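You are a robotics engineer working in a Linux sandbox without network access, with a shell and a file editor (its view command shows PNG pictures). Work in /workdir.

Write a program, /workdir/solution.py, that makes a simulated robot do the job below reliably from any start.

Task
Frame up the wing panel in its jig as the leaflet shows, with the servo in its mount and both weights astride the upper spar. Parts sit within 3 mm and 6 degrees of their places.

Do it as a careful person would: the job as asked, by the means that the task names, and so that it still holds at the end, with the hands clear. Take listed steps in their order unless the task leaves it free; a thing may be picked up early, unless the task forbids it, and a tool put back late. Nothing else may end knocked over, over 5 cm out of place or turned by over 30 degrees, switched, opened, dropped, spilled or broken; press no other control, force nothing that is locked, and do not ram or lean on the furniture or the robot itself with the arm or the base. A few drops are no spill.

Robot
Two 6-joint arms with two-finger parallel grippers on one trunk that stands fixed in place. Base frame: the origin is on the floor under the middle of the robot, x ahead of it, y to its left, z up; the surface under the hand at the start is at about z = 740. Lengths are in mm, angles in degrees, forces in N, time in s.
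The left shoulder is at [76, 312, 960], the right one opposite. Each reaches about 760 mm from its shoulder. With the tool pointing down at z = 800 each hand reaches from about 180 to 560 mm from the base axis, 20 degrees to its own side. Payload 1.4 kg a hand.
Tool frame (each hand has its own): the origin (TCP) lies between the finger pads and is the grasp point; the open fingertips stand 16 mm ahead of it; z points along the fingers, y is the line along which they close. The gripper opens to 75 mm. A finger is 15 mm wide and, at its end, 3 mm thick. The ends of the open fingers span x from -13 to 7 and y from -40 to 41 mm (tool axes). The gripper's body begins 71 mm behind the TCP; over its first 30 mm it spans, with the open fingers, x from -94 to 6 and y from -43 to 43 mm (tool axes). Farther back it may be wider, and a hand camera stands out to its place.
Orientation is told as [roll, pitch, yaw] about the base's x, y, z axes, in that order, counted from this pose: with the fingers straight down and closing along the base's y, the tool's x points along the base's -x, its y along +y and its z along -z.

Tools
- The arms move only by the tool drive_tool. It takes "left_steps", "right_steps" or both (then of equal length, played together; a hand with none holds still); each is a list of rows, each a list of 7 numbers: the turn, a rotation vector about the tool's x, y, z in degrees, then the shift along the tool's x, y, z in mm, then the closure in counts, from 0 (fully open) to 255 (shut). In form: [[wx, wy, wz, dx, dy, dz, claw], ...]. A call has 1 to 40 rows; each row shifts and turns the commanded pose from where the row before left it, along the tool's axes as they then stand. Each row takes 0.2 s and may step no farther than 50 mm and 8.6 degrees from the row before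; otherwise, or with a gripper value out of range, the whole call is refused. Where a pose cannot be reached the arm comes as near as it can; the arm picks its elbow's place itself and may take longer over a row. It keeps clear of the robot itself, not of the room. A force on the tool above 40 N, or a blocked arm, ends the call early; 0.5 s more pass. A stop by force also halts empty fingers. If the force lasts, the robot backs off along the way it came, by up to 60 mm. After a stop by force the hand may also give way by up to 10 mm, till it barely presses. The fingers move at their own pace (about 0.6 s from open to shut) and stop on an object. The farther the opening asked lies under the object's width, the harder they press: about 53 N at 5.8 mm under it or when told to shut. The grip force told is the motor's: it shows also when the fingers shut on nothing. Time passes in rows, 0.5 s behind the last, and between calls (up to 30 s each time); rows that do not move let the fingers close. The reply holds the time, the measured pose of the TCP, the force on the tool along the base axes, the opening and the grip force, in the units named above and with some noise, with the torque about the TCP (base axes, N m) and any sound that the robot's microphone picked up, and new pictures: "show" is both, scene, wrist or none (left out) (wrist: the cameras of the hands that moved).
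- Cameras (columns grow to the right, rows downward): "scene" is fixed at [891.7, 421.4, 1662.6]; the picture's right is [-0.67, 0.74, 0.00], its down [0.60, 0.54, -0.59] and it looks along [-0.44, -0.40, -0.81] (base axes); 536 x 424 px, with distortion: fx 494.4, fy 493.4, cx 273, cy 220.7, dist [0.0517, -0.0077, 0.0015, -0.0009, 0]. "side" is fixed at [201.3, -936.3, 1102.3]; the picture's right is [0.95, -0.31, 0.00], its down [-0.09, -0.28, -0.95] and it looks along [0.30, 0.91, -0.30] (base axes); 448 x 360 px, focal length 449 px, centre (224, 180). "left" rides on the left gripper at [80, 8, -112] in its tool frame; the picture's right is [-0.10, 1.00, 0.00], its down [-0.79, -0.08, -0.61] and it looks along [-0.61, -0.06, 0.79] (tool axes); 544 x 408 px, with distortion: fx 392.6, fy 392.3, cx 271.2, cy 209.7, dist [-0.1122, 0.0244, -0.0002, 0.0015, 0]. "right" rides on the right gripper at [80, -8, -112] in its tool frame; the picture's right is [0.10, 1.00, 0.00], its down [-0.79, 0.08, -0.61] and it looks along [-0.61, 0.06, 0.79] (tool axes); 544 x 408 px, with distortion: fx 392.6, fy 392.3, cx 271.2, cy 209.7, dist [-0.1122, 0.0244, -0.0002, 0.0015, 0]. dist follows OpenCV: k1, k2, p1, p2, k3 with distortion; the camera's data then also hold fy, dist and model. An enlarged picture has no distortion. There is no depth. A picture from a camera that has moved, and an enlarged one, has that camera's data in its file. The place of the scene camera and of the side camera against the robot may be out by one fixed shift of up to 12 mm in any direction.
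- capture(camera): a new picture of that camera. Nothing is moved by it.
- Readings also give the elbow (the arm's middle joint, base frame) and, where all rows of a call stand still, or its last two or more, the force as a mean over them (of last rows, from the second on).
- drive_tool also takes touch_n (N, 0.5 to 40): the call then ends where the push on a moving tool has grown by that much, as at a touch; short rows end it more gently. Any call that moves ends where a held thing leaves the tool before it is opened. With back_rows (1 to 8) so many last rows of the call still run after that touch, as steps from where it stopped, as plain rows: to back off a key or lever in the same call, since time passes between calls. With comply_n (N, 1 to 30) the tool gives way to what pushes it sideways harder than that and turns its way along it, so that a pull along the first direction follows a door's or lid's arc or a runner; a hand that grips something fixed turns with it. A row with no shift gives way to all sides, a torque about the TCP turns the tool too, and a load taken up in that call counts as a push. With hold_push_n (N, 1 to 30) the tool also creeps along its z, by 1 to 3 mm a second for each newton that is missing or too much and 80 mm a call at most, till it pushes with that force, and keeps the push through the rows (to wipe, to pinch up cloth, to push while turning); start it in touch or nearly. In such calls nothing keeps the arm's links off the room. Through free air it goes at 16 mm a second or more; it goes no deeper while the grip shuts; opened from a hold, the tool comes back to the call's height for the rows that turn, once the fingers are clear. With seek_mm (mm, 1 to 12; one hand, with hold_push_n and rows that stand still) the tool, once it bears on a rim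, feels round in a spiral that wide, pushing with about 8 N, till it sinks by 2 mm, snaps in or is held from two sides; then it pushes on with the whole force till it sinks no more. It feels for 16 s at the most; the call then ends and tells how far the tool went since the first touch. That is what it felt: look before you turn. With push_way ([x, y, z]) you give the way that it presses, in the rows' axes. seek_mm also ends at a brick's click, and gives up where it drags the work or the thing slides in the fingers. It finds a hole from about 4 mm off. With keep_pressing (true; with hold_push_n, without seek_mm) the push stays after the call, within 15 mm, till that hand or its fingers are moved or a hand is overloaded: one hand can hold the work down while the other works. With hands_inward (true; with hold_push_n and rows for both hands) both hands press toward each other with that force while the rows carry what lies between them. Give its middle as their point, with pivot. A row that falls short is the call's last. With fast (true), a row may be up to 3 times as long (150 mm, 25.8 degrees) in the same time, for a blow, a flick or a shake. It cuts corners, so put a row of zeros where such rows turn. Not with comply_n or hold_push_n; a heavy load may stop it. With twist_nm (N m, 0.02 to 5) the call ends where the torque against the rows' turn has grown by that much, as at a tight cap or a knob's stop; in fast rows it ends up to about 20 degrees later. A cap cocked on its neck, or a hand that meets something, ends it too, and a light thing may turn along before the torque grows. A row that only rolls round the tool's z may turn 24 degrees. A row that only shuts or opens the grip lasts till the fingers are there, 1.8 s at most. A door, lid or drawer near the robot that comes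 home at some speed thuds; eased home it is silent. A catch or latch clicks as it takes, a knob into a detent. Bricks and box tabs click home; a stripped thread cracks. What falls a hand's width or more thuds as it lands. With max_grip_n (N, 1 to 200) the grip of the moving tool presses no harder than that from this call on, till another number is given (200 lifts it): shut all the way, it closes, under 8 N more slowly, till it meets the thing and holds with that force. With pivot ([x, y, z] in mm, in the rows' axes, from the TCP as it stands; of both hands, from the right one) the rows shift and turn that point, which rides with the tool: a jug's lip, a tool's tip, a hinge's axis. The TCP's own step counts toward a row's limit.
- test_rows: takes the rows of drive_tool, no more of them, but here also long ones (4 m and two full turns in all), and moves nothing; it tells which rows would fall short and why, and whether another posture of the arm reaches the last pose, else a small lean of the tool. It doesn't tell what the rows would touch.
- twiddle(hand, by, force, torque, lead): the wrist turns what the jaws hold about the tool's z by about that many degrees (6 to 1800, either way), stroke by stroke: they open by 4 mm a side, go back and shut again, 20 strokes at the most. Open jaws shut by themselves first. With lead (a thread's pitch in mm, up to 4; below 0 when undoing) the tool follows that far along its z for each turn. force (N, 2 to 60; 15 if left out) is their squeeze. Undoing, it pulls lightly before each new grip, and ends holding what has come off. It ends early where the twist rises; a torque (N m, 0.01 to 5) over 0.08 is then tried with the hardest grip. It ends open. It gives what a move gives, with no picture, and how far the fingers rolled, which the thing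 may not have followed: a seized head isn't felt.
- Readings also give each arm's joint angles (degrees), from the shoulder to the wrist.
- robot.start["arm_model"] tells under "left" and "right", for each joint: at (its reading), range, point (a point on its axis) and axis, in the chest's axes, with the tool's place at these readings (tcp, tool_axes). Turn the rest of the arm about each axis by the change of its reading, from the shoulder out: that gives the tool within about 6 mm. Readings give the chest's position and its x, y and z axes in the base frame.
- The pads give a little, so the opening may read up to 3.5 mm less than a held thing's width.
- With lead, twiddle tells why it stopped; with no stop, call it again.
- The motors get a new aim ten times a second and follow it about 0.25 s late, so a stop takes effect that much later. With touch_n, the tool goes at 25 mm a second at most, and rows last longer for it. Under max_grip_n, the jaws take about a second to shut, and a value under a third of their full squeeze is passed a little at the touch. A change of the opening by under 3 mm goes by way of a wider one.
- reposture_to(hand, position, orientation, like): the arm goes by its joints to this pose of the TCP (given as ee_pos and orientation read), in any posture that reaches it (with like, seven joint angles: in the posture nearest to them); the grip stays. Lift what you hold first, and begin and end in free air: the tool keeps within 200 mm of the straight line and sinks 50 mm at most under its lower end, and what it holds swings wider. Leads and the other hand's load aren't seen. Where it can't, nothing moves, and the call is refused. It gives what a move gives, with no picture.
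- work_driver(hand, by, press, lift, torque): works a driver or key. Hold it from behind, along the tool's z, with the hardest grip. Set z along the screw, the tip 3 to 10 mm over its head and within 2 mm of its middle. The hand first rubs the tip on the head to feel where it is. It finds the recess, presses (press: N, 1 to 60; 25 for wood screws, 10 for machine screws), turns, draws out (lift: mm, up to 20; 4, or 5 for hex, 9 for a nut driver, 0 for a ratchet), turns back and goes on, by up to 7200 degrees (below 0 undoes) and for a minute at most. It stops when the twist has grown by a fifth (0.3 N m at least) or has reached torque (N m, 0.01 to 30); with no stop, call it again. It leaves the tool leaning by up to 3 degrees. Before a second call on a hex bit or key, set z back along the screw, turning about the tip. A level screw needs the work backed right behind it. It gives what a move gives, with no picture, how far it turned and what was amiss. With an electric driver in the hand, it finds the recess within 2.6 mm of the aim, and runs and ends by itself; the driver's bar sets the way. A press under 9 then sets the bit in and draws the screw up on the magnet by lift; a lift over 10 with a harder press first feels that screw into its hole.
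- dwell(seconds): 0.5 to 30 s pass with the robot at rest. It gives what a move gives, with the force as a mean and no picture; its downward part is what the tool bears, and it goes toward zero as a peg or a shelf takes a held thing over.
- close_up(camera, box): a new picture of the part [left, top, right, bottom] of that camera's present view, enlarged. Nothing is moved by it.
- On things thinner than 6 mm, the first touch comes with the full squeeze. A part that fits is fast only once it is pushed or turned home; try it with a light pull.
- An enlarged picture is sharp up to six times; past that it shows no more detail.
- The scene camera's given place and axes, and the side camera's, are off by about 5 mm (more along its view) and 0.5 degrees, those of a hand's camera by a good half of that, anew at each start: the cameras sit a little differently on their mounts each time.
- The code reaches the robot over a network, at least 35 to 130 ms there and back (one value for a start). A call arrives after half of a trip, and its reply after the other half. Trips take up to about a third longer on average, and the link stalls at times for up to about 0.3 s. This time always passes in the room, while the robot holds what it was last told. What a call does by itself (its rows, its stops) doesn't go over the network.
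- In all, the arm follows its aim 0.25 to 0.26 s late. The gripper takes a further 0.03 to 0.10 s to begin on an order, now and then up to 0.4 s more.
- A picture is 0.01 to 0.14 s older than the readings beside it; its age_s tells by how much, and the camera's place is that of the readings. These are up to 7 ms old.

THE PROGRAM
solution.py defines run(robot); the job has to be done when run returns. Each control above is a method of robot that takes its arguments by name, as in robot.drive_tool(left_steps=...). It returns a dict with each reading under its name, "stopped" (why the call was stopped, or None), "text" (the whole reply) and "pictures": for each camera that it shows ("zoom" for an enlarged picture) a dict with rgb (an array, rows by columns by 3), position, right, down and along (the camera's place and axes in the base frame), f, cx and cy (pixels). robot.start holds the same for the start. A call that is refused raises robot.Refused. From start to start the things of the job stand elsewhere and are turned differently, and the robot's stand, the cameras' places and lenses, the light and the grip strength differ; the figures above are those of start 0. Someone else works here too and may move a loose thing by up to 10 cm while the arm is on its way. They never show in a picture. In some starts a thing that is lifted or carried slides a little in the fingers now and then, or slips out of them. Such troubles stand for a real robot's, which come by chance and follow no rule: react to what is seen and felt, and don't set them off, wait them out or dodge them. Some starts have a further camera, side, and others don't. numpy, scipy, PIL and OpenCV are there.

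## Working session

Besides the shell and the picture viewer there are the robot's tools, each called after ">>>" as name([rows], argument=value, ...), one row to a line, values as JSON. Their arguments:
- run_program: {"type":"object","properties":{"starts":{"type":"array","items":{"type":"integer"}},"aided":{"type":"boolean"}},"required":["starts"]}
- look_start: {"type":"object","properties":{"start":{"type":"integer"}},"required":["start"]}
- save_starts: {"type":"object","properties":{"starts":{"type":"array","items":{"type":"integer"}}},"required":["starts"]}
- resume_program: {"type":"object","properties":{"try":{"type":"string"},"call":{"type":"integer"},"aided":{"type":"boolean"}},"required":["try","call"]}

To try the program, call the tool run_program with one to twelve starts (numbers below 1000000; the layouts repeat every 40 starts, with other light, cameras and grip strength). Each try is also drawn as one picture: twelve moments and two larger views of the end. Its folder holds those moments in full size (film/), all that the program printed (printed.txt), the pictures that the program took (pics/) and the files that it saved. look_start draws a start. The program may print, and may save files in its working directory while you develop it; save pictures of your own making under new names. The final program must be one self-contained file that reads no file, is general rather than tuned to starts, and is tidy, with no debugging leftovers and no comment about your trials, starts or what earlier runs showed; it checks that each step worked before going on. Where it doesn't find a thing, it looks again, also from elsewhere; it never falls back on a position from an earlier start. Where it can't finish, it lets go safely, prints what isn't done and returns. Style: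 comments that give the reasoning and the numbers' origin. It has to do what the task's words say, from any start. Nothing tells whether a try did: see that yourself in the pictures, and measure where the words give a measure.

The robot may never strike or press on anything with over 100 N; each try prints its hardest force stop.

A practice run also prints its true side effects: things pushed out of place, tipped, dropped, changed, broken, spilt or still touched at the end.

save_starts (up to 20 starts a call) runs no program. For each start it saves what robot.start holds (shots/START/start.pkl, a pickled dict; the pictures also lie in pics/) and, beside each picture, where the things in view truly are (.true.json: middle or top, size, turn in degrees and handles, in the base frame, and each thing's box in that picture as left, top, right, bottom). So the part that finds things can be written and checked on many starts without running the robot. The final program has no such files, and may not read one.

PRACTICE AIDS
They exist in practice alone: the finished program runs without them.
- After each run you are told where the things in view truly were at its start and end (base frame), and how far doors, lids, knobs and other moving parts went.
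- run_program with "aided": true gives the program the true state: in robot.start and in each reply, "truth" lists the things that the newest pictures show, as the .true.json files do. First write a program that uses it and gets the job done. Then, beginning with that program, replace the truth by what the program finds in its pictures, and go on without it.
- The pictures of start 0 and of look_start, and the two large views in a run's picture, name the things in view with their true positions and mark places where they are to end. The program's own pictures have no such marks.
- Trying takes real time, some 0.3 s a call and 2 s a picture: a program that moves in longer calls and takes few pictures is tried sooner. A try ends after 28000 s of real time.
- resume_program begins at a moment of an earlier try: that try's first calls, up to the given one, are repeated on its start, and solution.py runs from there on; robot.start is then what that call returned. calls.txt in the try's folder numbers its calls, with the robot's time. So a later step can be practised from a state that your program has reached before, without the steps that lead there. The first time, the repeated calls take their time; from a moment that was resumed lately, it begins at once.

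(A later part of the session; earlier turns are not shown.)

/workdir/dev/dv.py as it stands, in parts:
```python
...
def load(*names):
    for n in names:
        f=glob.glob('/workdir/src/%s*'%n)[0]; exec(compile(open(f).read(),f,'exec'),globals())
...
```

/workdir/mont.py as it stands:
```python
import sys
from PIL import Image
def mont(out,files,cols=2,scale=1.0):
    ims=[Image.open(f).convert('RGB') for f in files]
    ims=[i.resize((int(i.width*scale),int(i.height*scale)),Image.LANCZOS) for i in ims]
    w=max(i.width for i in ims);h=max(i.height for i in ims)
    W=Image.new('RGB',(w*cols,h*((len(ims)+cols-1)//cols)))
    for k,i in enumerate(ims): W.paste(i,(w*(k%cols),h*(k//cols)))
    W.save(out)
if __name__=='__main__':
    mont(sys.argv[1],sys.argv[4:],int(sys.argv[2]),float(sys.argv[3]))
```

```bash
cd /workdir && cat src/00_head.py src/10_geometry.py src/20_vision.py
```

```text
"""Frames up a model wing panel in its jig, in the order of the leaflet."""
import cv2
import numpy as np
from scipy.spatial.transform import Rotation


# ======================================================================================
# Poses.  A pose is a 4x4 matrix in mm; a twist is (turn vector in rad, shift in mm).
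# ======================================================================================

DEG = np.pi / 180
UP = np.array([0., 0., 1.])
TOOL_DOWN = np.diag([-1., 1., -1.])      # the tool's axes at orientation [0, 0, 0]


def pose(R=None, p=(0, 0, 0)):
    T = np.eye(4)
    if R is not None:
        T[:3, :3] = R
    T[:3, 3] = p
    return T


def at(x=0., y=0., z=0., roll=0., pitch=0., yaw=0.):
    return pose(Rotation.from_euler('xyz', [roll, pitch, yaw], degrees=True).as_matrix(), (x, y, z))


def inv(T):
    return pose(T[:3, :3].T, -T[:3, :3].T @ T[:3, 3])


def apply(T, points):
    return np.asarray(points, float) @ T[:3, :3].T + T[:3, 3]


def turn(vector):
    return cv2.Rodrigues(np.asarray(vector, float))[0]


def turn_vector(R):
    return Rotation.from_matrix(R).as_rotvec()


def from_twist(t):
    return pose(turn(t[:3]), t[3:])


def to_twist(T):
    return np.r_[turn_vector(T[:3, :3]), T[:3, 3]]


def cross_matrix(v):
    return np.array([[0, -v[2], v[1]], [v[2], 0, -v[0]], [-v[1], v[0], 0]])


def adjoint(T):
    """Carries a twist from the frame T into the frame that T is given in."""
    A = np.zeros((6, 6))
    A[:3, :3] = A[3:, 3:] = T[:3, :3]
    A[3:, :3] = cross_matrix(T[:3, 3]) @ T[:3, :3]
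    return A


def spread(degrees, mm):
    """Covariance of a twist from its standard deviations (one number, or one per axis)."""
    return np.diag(np.r_[np.ones(3) * degrees * DEG, np.ones(3) * mm] ** 2)


def carried(T, cov):
    A = adjoint(T)
    return A @ cov @ A.T


def shifted(T, by):
    return pose(T[:3, :3], T[:3, 3] + by)


def heading(T):
    return np.degrees(np.arctan2(T[1, 0], T[0, 0]))


def tilt(T):
    return np.degrees(np.arccos(np.clip(T[2, 2], -1, 1)))


def gap(A, B):
    """Distance (mm) and angle (degrees) between two poses."""
    t = to_twist(inv(A) @ B)
    return np.linalg.norm(t[3:]), np.degrees(np.linalg.norm(t[:3]))

# ======================================================================================
# Seeing.  Every thing is a polyhedron.  It is drawn at its expected pose, the picture is
# searched across each drawn edge for a step of the expected colours, and the pose is
# moved until drawn and found edges agree.
# ======================================================================================

# Per paint: warmth = log(red / blue) and log brightness of a face turned upward.  Only
# their differences across an edge are used, so exposure and colour cast drop out.
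PAINTS = dict(unknown=(0., 0.), plate=(-.15, -.45), mat=(-.05, -.1), blue=(-.9, -.45), spruce=(.6, .2),
              balsa=(.4, .35), brown=(.85, -.4), orange=(1.4, -.2), red=(1.2, -.45), brass=(1.2, .1),
              black=(0., -1.3), white=(0., .35), finger=(0., -1.4))
PAINT = {name: i for i, name in enumerate(PAINTS)}
PAINT_LOOK = np.array(list(PAINTS.values()))


class Solid:
    """Corners, faces (corner lists, anticlockwise from outside) and a paint for each face."""

    def __init__(self, corners, faces, paints):
        self.corners, self.faces, self.paints = np.array(corners, float), faces, np.array(paints)
        normals, edges, waiting = [], [], {}
        for i, face in enumerate(faces):
            p = self.corners[face]
            n = np.cross(p - p[0], np.roll(p, -1, 0) - p[0]).sum(0)
            normals.append(n / max(np.linalg.norm(n), 1e-9))
            for a, b in zip(face, face[1:] + face[:1]):
                if (b, a) in waiting:
                    edges.append((a, b, i, waiting.pop((b, a))))
                else:
                    waiting[a, b] = i
        self.normals, self.edges = np.array(normals), np.array(edges)
        self.anchors = self.corners[[face[0] for face in faces]]


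def prism(outline, axis, low, high, paint):
    """An outline in the two other axes (in x, y, z order), drawn out along the given axis."""
    outline = np.array(outline, float)
    x, y = outline.T
    if (x @ np.roll(y, -1) > y @ np.roll(x, -1)) == (axis == 1):
        outline = outline[::-1]
    n = len(outline)
    corners = np.vstack([np.insert(outline, axis, end, 1) for end in (low, high)])
    faces = [list(range(n))[::-1], list(range(n, 2 * n))]
    faces += [[i, (i + 1) % n, (i + 1) % n + n, i + n] for i in range(n)]
    return Solid(corners, faces, [PAINT[paint]] * len(faces))


def box(x, y, z, paint):
    return prism([(x[0], y[0]), (x[1], y[0]), (x[1], y[1]), (x[0], y[1])], 2, *z, paint)


def union(solids):
    corners, faces, paints = [], [], []
    for s in solids:
        faces += [[i + len(corners) for i in face] for face in s.faces]
        corners += list(s.corners)
        paints += list(s.paints)
    return Solid(corners, faces, paints)


def moved(solid, T):
    return Solid(apply(T, solid.corners), solid.faces, solid.paints)


class View:
    """An enlarged picture (those have no distortion) with its camera's data."""

    def __init__(self, picture):
        self.rgb = picture['rgb'].astype(np.float32)
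        self.f, self.centre = picture['f'], np.array([picture['cx'], picture['cy']])
        self.height, self.width = self.rgb.shape[:2]
        axes = np.array([picture['right'], picture['down'], picture['along']]).T
        self.told = pose(Rotation.from_matrix(axes).as_matrix(), picture['position'])
        self.smooth = cv2.GaussianBlur(self.rgb, (0, 0), .7)

    def project(self, points):
        """Pixels of points in the camera's frame."""
        return points[..., :2] / np.maximum(points[..., 2:], 1e-3) * self.f + self.centre

    def rays(self, pixels):
        flat = (np.asarray(pixels, float) - self.centre) / self.f
        return np.concatenate([flat, np.ones_like(flat[..., :1])], -1)

    def colours(self, pixels):
        pixels = pixels.astype(np.float32)
        return cv2.remap(self.smooth, pixels[..., 0], pixels[..., 1], cv2.INTER_CUBIC,
                         borderMode=cv2.BORDER_REPLICATE)


def warmth_and_light(rgb):
    rgb = np.maximum(rgb, 0) + 12          # the offset keeps the grain of dark pixels out
    return np.stack([np.log(rgb[..., 0] / rgb[..., 2]), np.log(rgb.mean(-1))], -1)


def clip_near(p, near=15.):
    """The part of a polygon that lies in front of the camera."""
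    kept = []
    for a, b in zip(p, np.roll(p, -1, 0)):
        if a[2] >= near:
            kept.append(a)
        if (a[2] >= near) != (b[2] >= near):
            kept.append(a + (b - a) * (near - a[2]) / (b[2] - a[2]))
    return np.array(kept)


class Drawing:
    """Depth-buffer drawing of (solid, pose in the camera's frame) pairs."""

    def __init__(self, view, things, up):
        shape = view.height, view.width
        self.nearness = np.zeros(shape, np.float32)           # 1 / depth
        self.face = np.zeros(shape, np.int32)
        looks, paints, owners = [np.zeros((1, 2))], [[PAINT['unknown']]], [[-1]]
        columns = ((np.arange(view.width) - view.centre[0]) / view.f).astype(np.float32)
        rows = ((np.arange(view.height) - view.centre[1]) / view.f).astype(np.float32)[:, None]
        first = 1
        for number, (solid, T) in enumerate(things):
            corners, normals = apply(T, solid.corners), solid.normals @ T[:3, :3].T
            offsets = (apply(T, solid.anchors) * normals).sum(1)
            pixels = view.project(corners)
            for i in np.flatnonzero(offsets < -1e-3):
                face = solid.faces[i]
                outline = pixels[face]
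                if corners[face, 2].min() < 15:
                    cut = clip_near(corners[face])
                    if len(cut) < 3:
                        continue
                    outline = view.project(cut)
                x0, y0 = np.maximum(outline.min(0), 0).astype(int)
                x1, y1 = np.minimum(outline.max(0) + 2, shape[::-1]).astype(int)
                if x1 <= x0 or y1 <= y0:
                    continue
                inside = np.zeros((y1 - y0, x1 - x0), np.uint8)
                cv2.fillPoly(inside, [np.round((outline - (x0, y0)) * 8).astype(np.int32)], 1, shift=3)
                a, b, c = normals[i] / offsets[i]
                nearness = np.minimum(a * columns[x0:x1] + (b * rows[y0:y1] + c),
                                      1 / max(corners[face, 2].min(), 15))
                front = (inside > 0) & (nearness > self.nearness[y0:y1, x0:x1])
                self.nearness[y0:y1, x0:x1][front] = nearness[front]
                self.face[y0:y1, x0:x1][front] = first + i
            look = PAINT_LOOK[solid.paints].copy()
            look[:, 1] -= .55 * (1 - np.maximum(normals @ up, 0))     # upright faces get less light
            looks.append(look)
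            paints.append(solid.paints)
            owners.append(np.full(len(look), number))
            first += len(look)
        self.looks, self.paints, self.owners = map(np.concatenate, (looks, paints, owners))
        self.paint, self.owner = self.paints[self.face], self.owners[self.face]


class Edges:
    """Points on a solid's visible edges, each with the colour steps found across it."""

    CANDIDATES = 3

    def __init__(self, view, drawing, solid, T, reach, spacing=5, margin=5):
        self.view, self.T = view, T
        self.sample(view, drawing, solid, T, spacing, margin)
        if len(self.points):
            self.search(view, int(np.ceil(reach)))

    def sample(self, view, drawing, solid, T, spacing, margin):
        corners, normals = apply(T, solid.corners), solid.normals @ T[:3, :3].T
        facing = (apply(T, solid.anchors) * normals).sum(1) < 0
        e = solid.edges[facing[solid.edges[:, 2]] | facing[solid.edges[:, 3]]]
        a, b = corners[e[:, 0]], corners[e[:, 1]]
        depth = np.maximum((a[:, 2] + b[:, 2]) / 2, 60)
        length = np.minimum(np.linalg.norm(b - a, axis=1) * view.f / depth,
                            np.linalg.norm(view.project(b) - view.project(a), axis=1))
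        count = np.where(length > 4, np.maximum(length // spacing, 1), 0).astype(int)
        which = np.repeat(np.arange(len(e)), count)
        share = (np.arange(len(which)) - np.repeat(np.cumsum(count) - count, count) + 1) / (count[which] + 1)
        points = a[which] + (b - a)[which] * share[:, None]
        pixels = view.project(points)
        along = view.project(points + (b - a)[which] * 1e-3) - pixels
        along /= np.maximum(np.linalg.norm(along, axis=1, keepdims=True), 1e-12)
        across = along[:, ::-1] * (-1, 1)
        keep = (points[:, 2] > 20) & (pixels > 5).all(1) & (pixels < (view.width - 6, view.height - 6)).all(1)
        keep = np.flatnonzero(keep)
        sides = [tuple(np.round(pixels[keep] + across[keep] * s).astype(int).T[::-1]) for s in (-1.8, 0, 1.8)]
        in_front = 1 / np.maximum(drawing.nearness[sides[1]], 1e-9) > points[keep, 2] * (1 - 4 / view.f) - .5
        size = 2 * margin + 1
        by_finger = cv2.dilate((drawing.paint == PAINT['finger']).astype(np.uint8), np.ones((size, size)))
        step = drawing.looks[drawing.face[sides[2]]] - drawing.looks[drawing.face[sides[0]]]
        step /= (.25, .6)                  # how much each of the two varies within one paint
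        good = in_front & (np.linalg.norm(step, axis=1) > .75) & (by_finger[sides[1]] == 0)
        keep = keep[good]
        self.step, self.edge, self.share = step[good], e[which[keep]], share[keep]
        self.points, self.pixels, self.across = points[keep], pixels[keep], across[keep]

    def search(self, view, reach):
        offsets = np.arange(-reach - 3, reach + 4)
        line = self.pixels[:, None] + self.across[:, None] * offsets[:, None]
        sideways = self.across[:, None, ::-1] * (-1, 1)
        rgb = sum(view.colours(line + sideways * s) for s in (-1.2, 0, 1.2)) / 3
        look = warmth_and_light(rgb) / (.25, .6)
        found = look[:, 5:-1] - look[:, 1:-5]
        match = (found * self.step[:, None]).sum(2) / (self.step ** 2).sum(1)[:, None]
        slope = rgb[:, 3:-1] - rgb[:, 1:-3]
        strength = np.hypot(1.5 * (slope[..., 0] - slope[..., 2]), .7 * slope.mean(2))
        before, here, after = strength[:, :-2], strength[:, 1:-1], strength[:, 2:]
        inside = ((line[:, 3:-3] > 2) & (line[:, 3:-3] < (view.width - 3, view.height - 3))).all(2)
        score = ((here >= before) & (here > after) & inside) * np.clip((match - .15) / .4, 0, 1)
        score = score * np.clip(here / 14, 0, 1)
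        peak = offsets[3:-3] + .5 * (before - after) / np.minimum(before - 2 * here + after, -1e-6)
        best = np.argsort(-score + 1e-3 * abs(offsets[3:-3]), 1)[:, :self.CANDIDATES]
        self.score = np.take_along_axis(score, best, 1)
        self.offset = np.where(self.score > 0, np.take_along_axis(peak, best, 1), 1e3)

    def jacobian(self):
        """Pixels across each edge for a twist of the solid in its own frame."""
        p, n = self.points, self.across
        g = np.c_[n, -(n * p[:, :2]).sum(1) / p[:, 2]] * (self.view.f / p[:, 2:])
        return np.c_[np.cross(p, g), g] @ adjoint(self.T)

    def weigh(self, moves, blur):
        """For expected moves across the edges: each point's weight, found offset and likelihood."""
        near = self.score * np.exp(-.5 * np.minimum(((self.offset - moves[..., None]) / blur) ** 2, 60))
        total = near.sum(-1)
        offset = (near * self.offset).sum(-1) / np.maximum(total, 1e-12)
        return total / (total + .15), offset, np.log1p(near.max(-1) / .15)


class Sighting:
    """A fitted pose, the covariance of its twist, and the share and count of edge points found."""

    def __init__(self, T, cov, share=0., count=0, information=None):
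        self.T, self.cov, self.share, self.count = T, cov, share, count
        self.information = np.zeros((6, 6)) if information is None else information

    def good(self, share=.5, count=25):
        return self.share >= share and self.count >= count


def track(view, solid, T, cov, others, up, riders=()):
    """Fits the pose (in the camera's frame) of a solid expected at T with twist covariance cov.

    others: what else is in view; riders: unfitted things, in the solid's frame, that move with it.
    """
    expected, stiffness, reach = T, np.linalg.inv(cov), None
    result = Sighting(T, cov)
    for stage in range(3):
        drawing = Drawing(view, [(solid, T)] + [(s, T @ S) for s, S in riders] + list(others), up)
        if reach is None:
            edges = Edges(view, drawing, solid, T, 0)
            if len(edges.points) < 8:
                return result
            J = edges.jacobian()
            reach = np.clip(2.8 * np.sqrt(np.percentile(((J @ cov) * J).sum(1), 90)), 4, 45)
        edges = Edges(view, drawing, solid, T, reach)
        if len(edges.points) < 8:
            return result
        J, prior = edges.jacobian(), to_twist(inv(T) @ expected)
        # Errors along one edge go together, so all the points count as 60 independent ones at most.
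        worth = min(.5, 60 / len(J))
        twists = np.zeros((1, 6))
        if reach > 5:                      # a wide search has false minima: start from many poses
            draws = np.random.default_rng(0).normal(size=(int(4 * reach), 6))
            twists = np.vstack([twists, draws @ np.linalg.cholesky(cov).T * (1.2 if stage == 0 else .1)])
        pairs = (J[:, :, None] * J[:, None]).reshape(-1, 36)
        for blur in np.geomspace(np.clip(reach / 4, 1.5, 7), .7, 9):
            weight, offset, fit = edges.weigh(twists @ J.T, blur)
            weight = weight * worth / (.6 * blur) ** 2
            information = (weight @ pairs).reshape(-1, 6, 6)
            twists = np.linalg.solve(information + stiffness,
                                     ((weight * offset) @ J + stiffness @ prior)[..., None])[..., 0]
            if len(twists) > 8:
                merit = fit.sum(1) * worth - .5 * (((twists - prior) @ stiffness) * (twists - prior)).sum(1)
                twists = twists[np.argsort(-merit)[:max(8, int(.6 * len(twists)))]]
        weight, offset, fit = edges.weigh(twists @ J.T, 1.)
        merit = fit.sum(1) * worth - .5 * (((twists - prior) @ stiffness) * (twists - prior)).sum(1)
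        best = np.argmax(merit)
        T, move = T @ from_twist(twists[best]), abs(J @ twists[best]).max()
        information = (weight[best] * worth / .45 ** 2 @ pairs).reshape(6, 6)
        found = weight[best] > .5
        result = Sighting(T, np.linalg.inv(information + stiffness), found.mean(), found.sum(), information)
        result.edges, result.found = edges, found
        if move < 1.5:
            break
        reach = np.clip(move / 3, 4, 8)
    return result
```

```bash
cd /workdir && cat src/40_chain.py dev/dv.py dev/xlib.py dev/fitjig.py
```

```text
# ======================================================================================
# Kinematics, and a filter that learns where the hands truly are from pictures of the jig.
# ======================================================================================

JOINTS = [0, 1, 3, 4, 5, 6]              # the readings' third entry is no joint


class Chain:
    """An arm's kinematics in the base frame, from robot.start['arm_model']; angles in degrees."""

    MASSES = np.array([1.5, 1., .5, .4, .7])      # kg, upper arm to gripper; only ratios matter

    def __init__(self, model, chest):
        self.zero = np.array(model['at'])[JOINTS]
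        self.low, self.high = np.array(model['range'])[JOINTS].T
        self.points = np.array(model['point'])[JOINTS] + chest
        self.axes = np.array(model['axis'])[JOINTS]
        self.axes /= np.linalg.norm(self.axes, axis=1, keepdims=True)
        self.tool = pose(Rotation.from_matrix(np.array(model['tool_axes']).T).as_matrix(), model['tcp'] + chest)

    def forward(self, q):
        """The tool's pose, and a point on and the direction of each joint's axis."""
        R, p = np.eye(3), np.zeros(3)
        points, axes = np.zeros((6, 3)), np.zeros((6, 3))
        for i, (point, axis) in enumerate(zip(self.points, self.axes)):
            points[i], axes[i] = R @ point + p, R @ axis
            R = R @ turn(axis * (q[i] - self.zero[i]) * DEG)
            p = points[i] - R @ point
        return pose(R, p) @ self.tool, points, axes

    def pose(self, q):
        return self.forward(q)[0]

    def jacobian(self, q):
        """The tool's pose and its twist (in its own frame) per degree of each joint."""
        T, points, axes = self.forward(q)
        R = T[:3, :3]
        return T, np.vstack([(axes @ R).T, (np.cross(axes, T[:3, 3] - points) @ R).T]) * DEG

    def torques(self, q):
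        """Gravity's torque on each joint in N m; the joints give way in proportion to it."""
        T, points, axes = self.forward(q)
        middles = np.vstack([(points[1:4] + points[2:5]) / 2, points[5], apply(T, (-44, 0, -95))])
        torques = np.zeros(6)
        for j in range(1, 5):
            moment = self.MASSES[j - 1:] @ (middles[j - 1:] - points[j])
            torques[j] = (axes[j, 1] * moment[0] - axes[j, 0] * moment[1]) * 9.81e-3
        return torques

    def guess(self, T):
        """An elbow-up posture that faces the pose, to start the solver from."""
        q = np.array([self.zero[0], 30., 85., 60., 90., 0.])
        wrist = apply(T, (-44, 0, -165)) - self.points[0]
        now = self.points[3] - self.points[0]
        q[0] += self.axes[0, 2] * np.degrees(np.arctan2(wrist[1], wrist[0]) - np.arctan2(now[1], now[0]))
        left = self.pose(q)[:3, :3].T @ T[:3, :3]
        sense = (self.tool[:3, :3].T @ self.axes[5])[2]
        q[5] = np.sign(sense) * np.degrees(np.arctan2(left[1, 0] - left[0, 1], left[0, 0] + left[1, 1]))
        return q

    def solve(self, T, q=None):
        """The joints that come nearest to a pose, and how far off (mm) that leaves the tool."""
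        q = self.guess(T) if q is None else np.array(q, float)
        lever = np.array([200., 200., 200., 1., 1., 1.])
        for _ in range(25):
            now, J = self.jacobian(q)
            miss, J = to_twist(inv(now) @ T) * lever, J * lever[:, None]
            if np.linalg.norm(miss) < .005:
                break
            step = np.linalg.solve(J.T @ J + .002 * np.eye(6), J.T @ miss)
            q = np.clip(q + step * min(1, 20 / max(abs(step).max(), 1e-9)), self.low, self.high)
            q[2] = max(q[2], 18)           # the elbow is straight at 14 degrees
        return q, np.linalg.norm(miss)

    def ease(self, q):
        """Degrees left to the nearest joint limit or to a nearly straight elbow."""
        return min((q - self.low).min(), (self.high - q).min(), (q[2] - 28) / 2)


class Calibration:
    """Kalman filter for the jig's place and each arm's errors.

    true joint = reading + offset + flex * gravity torque + slack.  Slack stands for play and
    whatever else the model lacks: it is forgotten as the joints move on.  The camera sits on
    the hand with an error of its own.
    """

    OFFSET, FLEX, SLACK, MOUNT = (np.arange(6) + 6 * k for k in range(4))
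    SLACK_DEGREES = np.array([.15, .15, .2, .2, .12, .12])

    def __init__(self):
        self.jig = np.eye(4)               # in the base frame
        self.first = {'left': 6, 'right': 30}
        # Sizes of the errors: from the robot's description; flex in degrees per N m, as fitted.
        arm = np.r_[1.5, 1.5, 2., 2., 2., 2.5, 1e-3, .1, .15, .4, .6, 1e-3, self.SLACK_DEGREES,
                    [.35 * DEG] * 3, [2.] * 3]
        self.cov = np.diag(np.r_[.05 * DEG, .05 * DEG, 3 * DEG, 25, 25, 3, arm, arm] ** 2)
        self.state = np.zeros(54)
        for first in self.first.values():
            self.state[first + self.FLEX] = 0, .05, .4, .45, .8, 0

    def part(self, side, which):
        return self.state[self.first[side] + which]

    def true_joints(self, side, chain, q):
        return (q + self.part(side, self.OFFSET) + self.part(side, self.SLACK)
                + self.part(side, self.FLEX) * chain.torques(q))

    def drift(self, side, travel):
        """Lets the slack fade after the joints have moved by so many degrees."""
        i = self.first[side] + self.SLACK
        keep = np.exp(-travel / 25 - .25 * min(travel, 1.))
        self.state[i] *= keep
        self.cov[i] *= keep
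        self.cov[:, i] *= keep
        self.cov[i, i] += (1 - keep ** 2) * self.SLACK_DEGREES ** 2

    def camera(self, side, chain, mount, q):
        """The camera's pose in the jig's frame, and its twist per unit of the state."""
        tool, J = chain.jacobian(self.true_joints(side, chain, q))
        mount = mount @ from_twist(self.part(side, self.MOUNT))
        T, J = inv(self.jig) @ tool @ mount, adjoint(inv(mount)) @ J
        H, first = np.zeros((6, 54)), self.first[side]
        H[:, :6] = -adjoint(inv(T))
        H[:, first + self.OFFSET] = H[:, first + self.SLACK] = J
        H[:, first + self.FLEX] = J * chain.torques(q)
        H[:, first + self.MOUNT] = np.eye(6)
        return T, H

    def update(self, H, miss, information):
        """Takes in a measured twist; its information matrix may be singular."""
        gain = self.cov @ H.T @ np.linalg.solve(np.eye(6) + information @ H @ self.cov @ H.T, information)
        self.state += gain @ miss
        self.cov -= gain @ H @ self.cov
        self.cov = (self.cov + self.cov.T) / 2
        self.jig = self.jig @ from_twist(self.state[:6])
        self.state[:6] = 0


import numpy as np, cv2, pickle, glob, json, time, os
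from scipy.spatial.transform import Rotation
from scipy.optimize import least_squares
np.set_printoptions(precision=2,suppress=True,linewidth=170)
def load(*names):
    for n in names:
        f=glob.glob('/workdir/src/%s*'%n)[0]; exec(compile(open(f).read(),f,'exec'),globals())
load('10','20','40')
def overlay(view,edges_list,scale=2):
    im=cv2.resize(view.rgb.astype(np.uint8),None,fx=scale,fy=scale,interpolation=cv2.INTER_CUBIC)[...,::-1].copy()
    for s in edges_list:
        if not hasattr(s,'edges'): continue
        e=s.edges; P=view.project(apply(s.T@inv(e.T),e.points))
        for p,f in zip(P,s.found):
            cv2.circle(im,tuple(np.round(((p+.5)*scale-.5)*8).astype(int)),8,(0,255,0) if f else (0,0,255),-1,cv2.LINE_AA,3)
    return im
def sheet(ims,cols,out='/workdir/pics/m.png'):
    h=max(i.shape[0] for i in ims);w=max(i.shape[1] for i in ims)
    W=np.zeros((h*((len(ims)+cols-1)//cols),w*cols,3),np.uint8)
    for k,i in enumerate(ims): W[h*(k//cols):h*(k//cols)+i.shape[0],w*(k%cols):w*(k%cols)+i.shape[1]]=i
    cv2.imwrite(out,W)
def tool_pose(r,h): return pose(at(0,0,0,*r[h+'_orientation'])[:3,:3]@TOOL_DOWN,r[h+'_ee_pos'])
def bundle(views,make,params,free,others,riders=(),rounds=4,sig=3.,verbose=True,cov=None,tie=None):
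    """views: have .T (solid in camera), .up; fits params + per-view poses"""
    for it in range(rounds):
        S=make(params); D=[(make({**params,k:params[k]+.01}).corners-S.corners)/.01 for k in free]
        H=np.eye(len(free))/sig**2; g=np.zeros(len(free)); sh=[]
        for v in views:
            c=cov if cov is not None else spread(.3,1.)
            s=track(v,S,v.T,c,others(v),v.up,riders); v.T=s.T; v.s=s; sh.append(s.share)
            if s.share<.3: continue
            e=Edges(v,Drawing(v,[(S,v.T)]+[(a,v.T@b) for a,b in riders]+others(v),v.up),S,v.T,6,spacing=3)
            w,off,_=e.weigh(np.zeros(len(e.points)),[3,2,1.5,1,1,1,1,1][it]); J=e.jacobian()
            A=np.stack([(J[:,3:]*(d[e.edge[:,0]]*(1-e.share[:,None])+d[e.edge[:,1]]*e.share[:,None])).sum(1) for d in D],1)
            w=w*.3; Hpp=(J.T*w)@J+np.linalg.inv(c)*(1e-2 if cov is None else 1); Hpa=(J.T*w)@A
            H+=(A.T*w)@A-Hpa.T@np.linalg.solve(Hpp,Hpa); g+=(A.T*w)@off-Hpa.T@np.linalg.solve(Hpp,(J.T*w)@off)
        d=np.linalg.solve(H,g); sd=np.sqrt(np.diag(np.linalg.inv(H)))
        for k,x in zip(free,d): params[k]+=x
        if verbose: print('share %.2f'%np.mean(sh),'min %.2f'%min(sh))
    print(' '.join('%s=%.2f(%.2f)'%(k,params[k],s) for k,s in zip(free,sd)))
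    return params
def plot(series,w=800,h=260,title=''):
    im=np.full((h,w,3),255,np.uint8); X=np.concatenate([np.asarray(s[0],float) for s in series]);Y=np.concatenate([np.asarray(s[1],float) for s in series])
    x0,x1,y0,y1=X.min(),X.max(),Y.min(),Y.max(); f=lambda x,y:(int(45+(x-x0)/(x1-x0+1e-9)*(w-55)),int(h-20-(y-y0)/(y1-y0+1e-9)*(h-35)))
    for y in np.linspace(y0,y1,5): cv2.putText(im,'%.2f'%y,(0,f(x0,y)[1]),0,.4,(0,0,0)); cv2.line(im,f(x0,y),f(x1,y),(225,225,225))
    for x in np.linspace(x0,x1,6): cv2.putText(im,'%.1f'%x,(f(x,y0)[0]-20,h-3),0,.4,(0,0,0))
    for (x,y),c in zip(series,[(200,0,0),(0,0,220),(0,150,0),(150,0,150),(0,150,150),(0,0,0)]*5):
        P=np.array([f(a,b) for a,b in zip(x,y)]); cv2.polylines(im,[P],False,c,1,cv2.LINE_AA)
        for p in P: cv2.circle(im,tuple(map(int,p)),2,c,-1)
    cv2.putText(im,title,(60,14),0,.5,(0,0,0)); return im
import numpy as np, pickle, time
from scipy.spatial.transform import Rotation as Rot
R0=np.diag([-1.,1,-1])
def rpy2R(o): return Rot.from_euler('xyz',o,degrees=True).as_matrix()@R0
def R2rpy(R): return Rot.from_matrix(R@R0).as_euler('xyz',degrees=True)
LOG=[]
class X:
    def __init__(s,robot):
        s.r=robot; s.last=robot.start
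        s.cmd={h:(np.array(s.last[h+'_ee_pos']),rpy2R(s.last[h+'_orientation'])) for h in ('left','right')}
        s.claw={'left':0,'right':0}
        LOG.append(('start',None,robot.start))
    def rows(s,h,p,R,step=30,turn=6,n=None):
        p0,Ra=s.cmd[h]; p=np.array(p,float)
        rv=Rot.from_matrix(Ra.T@R).as_rotvec()
        n=n or max(1,int(np.ceil(max(np.linalg.norm(p-p0)/step,np.degrees(np.linalg.norm(rv))/turn))))
        rows=[];Rc=Ra
        for i in range(n):
            rows.append([*map(float,np.degrees(rv)/n),*map(float,Rc.T@(p-p0)/n),s.claw[h]])
            Rc=Rc@Rot.from_rotvec(rv/n).as_matrix()
        s.cmd[h]=(p,R)
        return rows
    def go(s,h,p,o,still=1,quiet=False,step=30,turn=6,**kw):
        rows=s.rows(h,p,rpy2R(o),step,turn)+[[0,0,0,0,0,0,s.claw[h]]]*still
        r=s.r.drive_tool(**{h+'_steps':rows},**kw); s.last=r
        LOG.append(('go',(h,p,o,s.claw[h]),r))
        if not quiet: print(h,'cmd',np.round(p,1),np.round(o,1),'err',np.round(np.array(r[h+'_ee_pos'])-p,1),np.round(np.array(r[h+'_orientation'])-o,1),'F',r[h+'_ft_force'],'q',r[h+'_joint angles'],'w',r[h+'_gripper_width'],'t',r['t'],r['stopped'])
        return r
    def cap(s,h):
        r=s.r.capture(camera=h); LOG.append(('cap',h,r)); return r
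    def zoom(s,h,box):
        r=s.r.close_up(camera=h,box=[int(b) for b in box]); LOG.append(('zoom',(h,box),r)); return r
    def tiles(s,h,box,nx,ny):
        l,t,r,b=box
        for j in range(ny):
            for i in range(nx):
                s.zoom(h,[l+(r-l)*i/nx,t+(b-t)*j/ny,l+(r-l)*(i+1)/nx,t+(b-t)*(j+1)/ny])
    def save(s): pickle.dump(LOG,open('log.pkl','wb'))
import sys; sys.path.insert(0,'/workdir/dev')
from dv import *
L=pickle.load(open('runs/005_start2/log.pkl','rb'))
print([k for k in L[2][2]], L[2][2]['text'][:300])
names=dict(ch=10,ci=2.5,co=7.5,cw=1.5,cd=3,cl=6,xf=-43,xr=55,sh=8,si=4.5,so=9.5,sw=1.5,sd=3,sl=6,xs=-25,y1=133,y2=-95,th=6,l0=-88.3,l1=-94.3,t0=102.3,t1=108.3,tl=12,ty=95,fh=24,fi=157,fo=165,fw=2,fd=5,f0=-90,f1=110,pt=8,p0=-102,p1=122,py=175)
def jig(p):
    globals().update({'_'+k:v for k,v in p.items()})
    S=[]
    for k in range(9):
        y=152-38*k
        for x in (_xf,_xr):
            for s in (-1,1): S.append(prism([(y+s*_ci,0),(y+s*_co,0),(y+s*_co,_ch),(y+s*(_ci+_cw),_ch),(y+s*_ci,_ch-_cd)],0,x-_cl,x+_cl,'blue'))
    for y in (_y1,_y2):
        for s in (-1,1): S.append(prism([(_xs+s*_si,0),(_xs+s*_so,0),(_xs+s*_so,_sh),(_xs+s*(_si+_sw),_sh),(_xs+s*_si,_sh-_sd)],1,y-_sl,y+_sl,'blue'))
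    for y in (-_ty,_ty):
        S.append(box((_l1,_l0),(y-_tl,y+_tl),(0,_th),'blue'));S.append(box((_t0,_t1),(y-_tl,y+_tl),(0,_th),'blue'))
    for s in (-1,1): S.append(prism([(s*_fi,0),(s*_fo,0),(s*_fo,_fh),(s*(_fi+_fw),_fh),(s*_fi,_fh-_fd)],0,_f0,_f1,'spruce'))
    S.append(box((_p0,_p1),(-_py,_py),(-_pt,0),'plate'))
    return union(S)
def fingers(h):
    from scipy.spatial import ConvexHull
    S=[]
    for s in (-1,1):
        S.append(prism([(8,17),(8,-70),(-70,-70),(-14,17)],1,*sorted((s*36,s*44)),'finger'))
        S.append(prism([(s*36,17),(s*42,17),(s*80,-70),(s*36,-70)],0,-3,8,'finger'))
    S.append(box((-94,10),(-80,80),(-100,-62),'finger'))
    return union(S)
F=fingers(0)
V=[];last=None
for kind,a,r in L:
    if kind=='go': last=r
    if kind=='zoom':
        v=View(r['pictures']['zoom']); v.hand=a[0]; v.tool=tool_pose(last,a[0]); v.q=last[a[0]+'_joint angles']; v.full=a[1][0]==0; V.append(v)
J0=at(473,-158,767); S=jig(names); out=[]
mat=box((-400,400),(-600,600),(-20,-8),'mat')
for i,v in enumerate(V):
    C=inv(v.told); t=time.time()
    T=C@J0 if v.full else V[i-1].T
    cov=carried(inv(T),spread(2.5,6))+spread(0.1,8) if v.full else spread(.1,.5)
    oth=[(F,C@v.tool)]
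    s=track(v,S,T,cov,oth,C[:3,:3]@UP,[(mat,np.eye(4))])
    s=track(v,S,s.T,carried(inv(s.T),spread(.5,2)),oth,C[:3,:3]@UP,[(mat,np.eye(4))])
    v.T=s.T; W=v.told@s.T
    if 0: print(i,v.hand,'%.2f %d'%(s.share,s.count),W[:3,3],Rotation.from_matrix(W[:3,:3]).as_euler('xyz',degrees=True),'%.2f'%(time.time()-t))
    out.append(overlay(v,[s],1))
sheet(out[:12],4)
pickle.dump([v.T for v in V],open('/tmp/T.pkl','wb'))
for v in V: v.up=inv(v.told)[:3,:3]@UP
free=[k for k in names if k not in('xs',)]
bundle(V,jig,names,free,lambda v:[(F,inv(v.told)@v.tool)],[(mat,np.eye(4))],rounds=7)
sheet([overlay(V[i],[V[i].s],2)[:600] for i in (5,13,16,23)],2)
pickle.dump([v.T for v in V],open('/tmp/T.pkl','wb'))
print([round(v.s.share,2) for v in V])
```

View /workdir/start0/pics/000_scene.png

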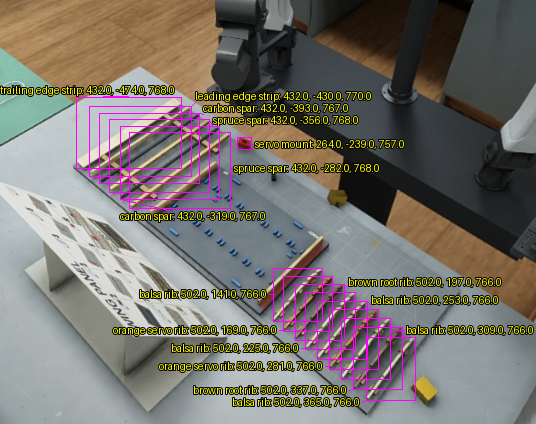

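```bash
cd /workdir && ls runs/*/pics | head -150 | tr '\n' ' '; cat shots/2/pics/000_scene.true.json | head -c 1500; python3 - <<'E'
import pickle
s=pickle.load(open('shots/2/start.pkl','rb'))
print(s.keys()); print(s['arm_model']['left'])
E
```

```text
runs/002_start1/pics: 000_left.json 000_left.png 000_right.json 000_right.png 000_scene.json 000_scene.png 000_side.json 000_side.png 001_zoom.json 001_zoom.png 002_zoom.json 002_zoom.png 003_zoom.json 003_zoom.png 004_zoom.json 004_zoom.png 005_zoom.json 005_zoom.png  runs/003_start2/pics: 000_left.json 000_left.png 000_right.json 000_right.png 000_scene.json 000_scene.png 000_side.json 000_side.png 003_right.json 003_right.png 006_right.json 006_right.png 008_right.json 008_right.png 010_right.json 010_right.png 013_right.json 013_right.png 015_right.json 015_right.png 017_right.json 017_right.png 018_zoom.json 018_zoom.png 019_zoom.json 019_zoom.png 064_left.json 064_left.png 066_left.json 066_left.png 068_left.json 068_left.png  runs/004_start2/pics: 000_left.json 000_left.png 000_right.json 000_right.png 000_scene.json 000_scene.png 000_side.json 000_side.png 004_right.json 004_right.png 005_zoom.json 005_zoom.png 006_zoom.json 006_zoom.png 007_zoom.json 007_zoom.png 008_zoom.json 008_zoom.png 009_zoom.json 009_zoom.png 010_zoom.json 010_zoom.png 011_zoom.json 011_zoom.png 012_zoom.json 012_zoom.png 014_right.json 014_right.png 015_zoom.json 015_zoom.png 016_zoom.json 016_zoom.png 017_zoom.json 017_zoom.png 018_zoom.json 018_zoom.png 022_right.json 022_right.png 023_zoom.json 023_zoom.png 030_left.json 030_left.png 031_zoom.json 031_zoom.png 032_zoom.json 032_zoom.png 034_left.json 034_left.png 035_zoom.json 035_zoom.png 036_zoom.json 036_zoom.png  runs/005_start2/pics: 000_left.json 000_left.png 000_right.json 000_right.png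 000_scene.json 000_scene.png 000_side.json 000_side.png 005_zoom.json 005_zoom.png 008_zoom.json 008_zoom.png 012_zoom.json 012_zoom.png 015_zoom.json 015_zoom.png 019_zoom.json 019_zoom.png 020_zoom.json 020_zoom.png 023_zoom.json 023_zoom.png 027_zoom.json 027_zoom.png 030_zoom.json 030_zoom.png 031_zoom.json 031_zoom.png 035_zoom.json 035_zoom.png 039_zoom.json 039_zoom.png 042_zoom.json 042_zoom.png 046_zoom.json 046_zoom.png 047_zoom.json 047_zoom.png 051_zoom.json 051_zoom.png 052_zoom.json {"time_s": 0.0, "things": [{"name": "brown root rib", "centre": [502.0, 97.0, 766.0], "size": [4.0, 150.0, 28.0], "yaw": -90.0, "tilt": 0, "foot_top_z": [752.0, 780.0], "box": [238, 158, 278, 175]}, {"name": "brown root rib", "centre": [502.0, 237.0, 766.0], "size": [4.0, 150.0, 28.0], "yaw": -90.0, "tilt": 0, "foot_top_z": [752.0, 780.0], "box": [221, 133, 260, 149]}, {"name": "balsa rib", "centre": [502.0, 265.0, 766.0], "size": [4.0, 150.0, 28.0], "yaw": -90.0, "tilt": 0, "foot_top_z": [752.0, 780.0], "box": [217, 129, 256, 144]}, {"name": "balsa rib", "centre": [502.0, 41.0, 766.0], "size": [4.0, 150.0, 28.0], "yaw": -90.0, "tilt": 0, "foot_top_z": [752.0, 780.0], "box": [245, 169, 286, 186]}, {"name": "orange servo rib", "centre": [502.0, 181.0, 766.0], "size": [4.0, 150.0, 28.0], "yaw": -90.0, "tilt": 0, "foot_top_z": [752.0, 780.0], "box": [228, 144, 266, 160]}, {"name": "orange servo rib", "centre": [502.0, 69.0, 766.0], "size": [4.0, 150.0, 28.0], "yaw": -90.0, "tilt": 0, "foot_top_z": [752.0, 780.0], "box": [242, 163, 281, 180]}, {"name": "balsa rib", "centre": [502.0, 153.0, 766.0], "size": [4.0, 150.0, 28.0], "yaw": -90.0, "tilt": 0, "foot_top_z": [752.0, 780.0], "box": [231, 148, 270, 165]}, {"name": "balsa rib", "centre": [502.0, 209.0, 766.0], "size": [4.0, 150.0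, 28.0], "yaw": -90.0, "tilt": 0, "foot_top_z": [752.0, 780.0], "box": [224, 139, 263, 154]}, {"name": "balsa rib", "centre": [502.0, 125.0, 766.0], "size": [4.0, 150.0, 28.0], "yaw": -90.0, "tilt": 0, dict_keys(['stopped', 'text', 't', 'left_ee_pos', 'left_orientation', 'left_ft_force', 'left_torque', 'left_gripper_width', 'left_grip_force', 'left_joint angles', 'left_elbow', 'right_ee_pos', 'right_orientation', 'right_ft_force', 'right_torque', 'right_gripper_width', 'right_grip_force', 'right_joint angles', 'right_elbow', 'chest position', 'chest axes', 'pictures', 'arm_model'])
{'at': [-23.8, 5.4, 0.0, 101.25, 73.65, 90.95, -23.76], 'range': [[-148.0, 173.0], [-88.0, 118.0], [0.0, 0.0], [2.0, 175.0], [-88.0, 88.0], [2.0, 178.0], [-118.0, 118.0]], 'point': [[60.0, 300.0, -40.9], [78.3, 308.0, 0.0], [78.3, 308.0, 0.0], [101.0, 318.1, 262.8], [331.5, 419.7, 250.1], [367.3, 435.6, 175.9], [330.7, 420.1, 140.8]], 'axis': [[0.0, 0.0, -1.0], [-0.4036, 0.9149, 0.0], [0.0, 0.0, 0.0], [-0.4036, 0.9149, 0.0], [-0.4036, 0.9149, 0.0], [0.9149, 0.4036, -0.0052], [0.0114, -0.013, 0.9999]], 'slides': [False, False, False, False, False, False, False], 'tcp': [285.3, 421.7, 10.4], 'tool_axes': [[-0.9999, -0.0008, 0.0114], [-0.0007, 0.9999, 0.013], [-0.0114, 0.013, -0.9999]]}
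```

```bash
cd /workdir && cd runs/004_start2/pics && python3 /workdir/mont.py /workdir/pics/m.png 3 1 014_right.png 015_zoom.png 016_zoom.png 017_zoom.png 018_zoom.png 022_right.png 023_zoom.png 030_left.png 031_zoom.png 032_zoom.png 034_left.png 035_zoom.png
```

```text
(no output)
```

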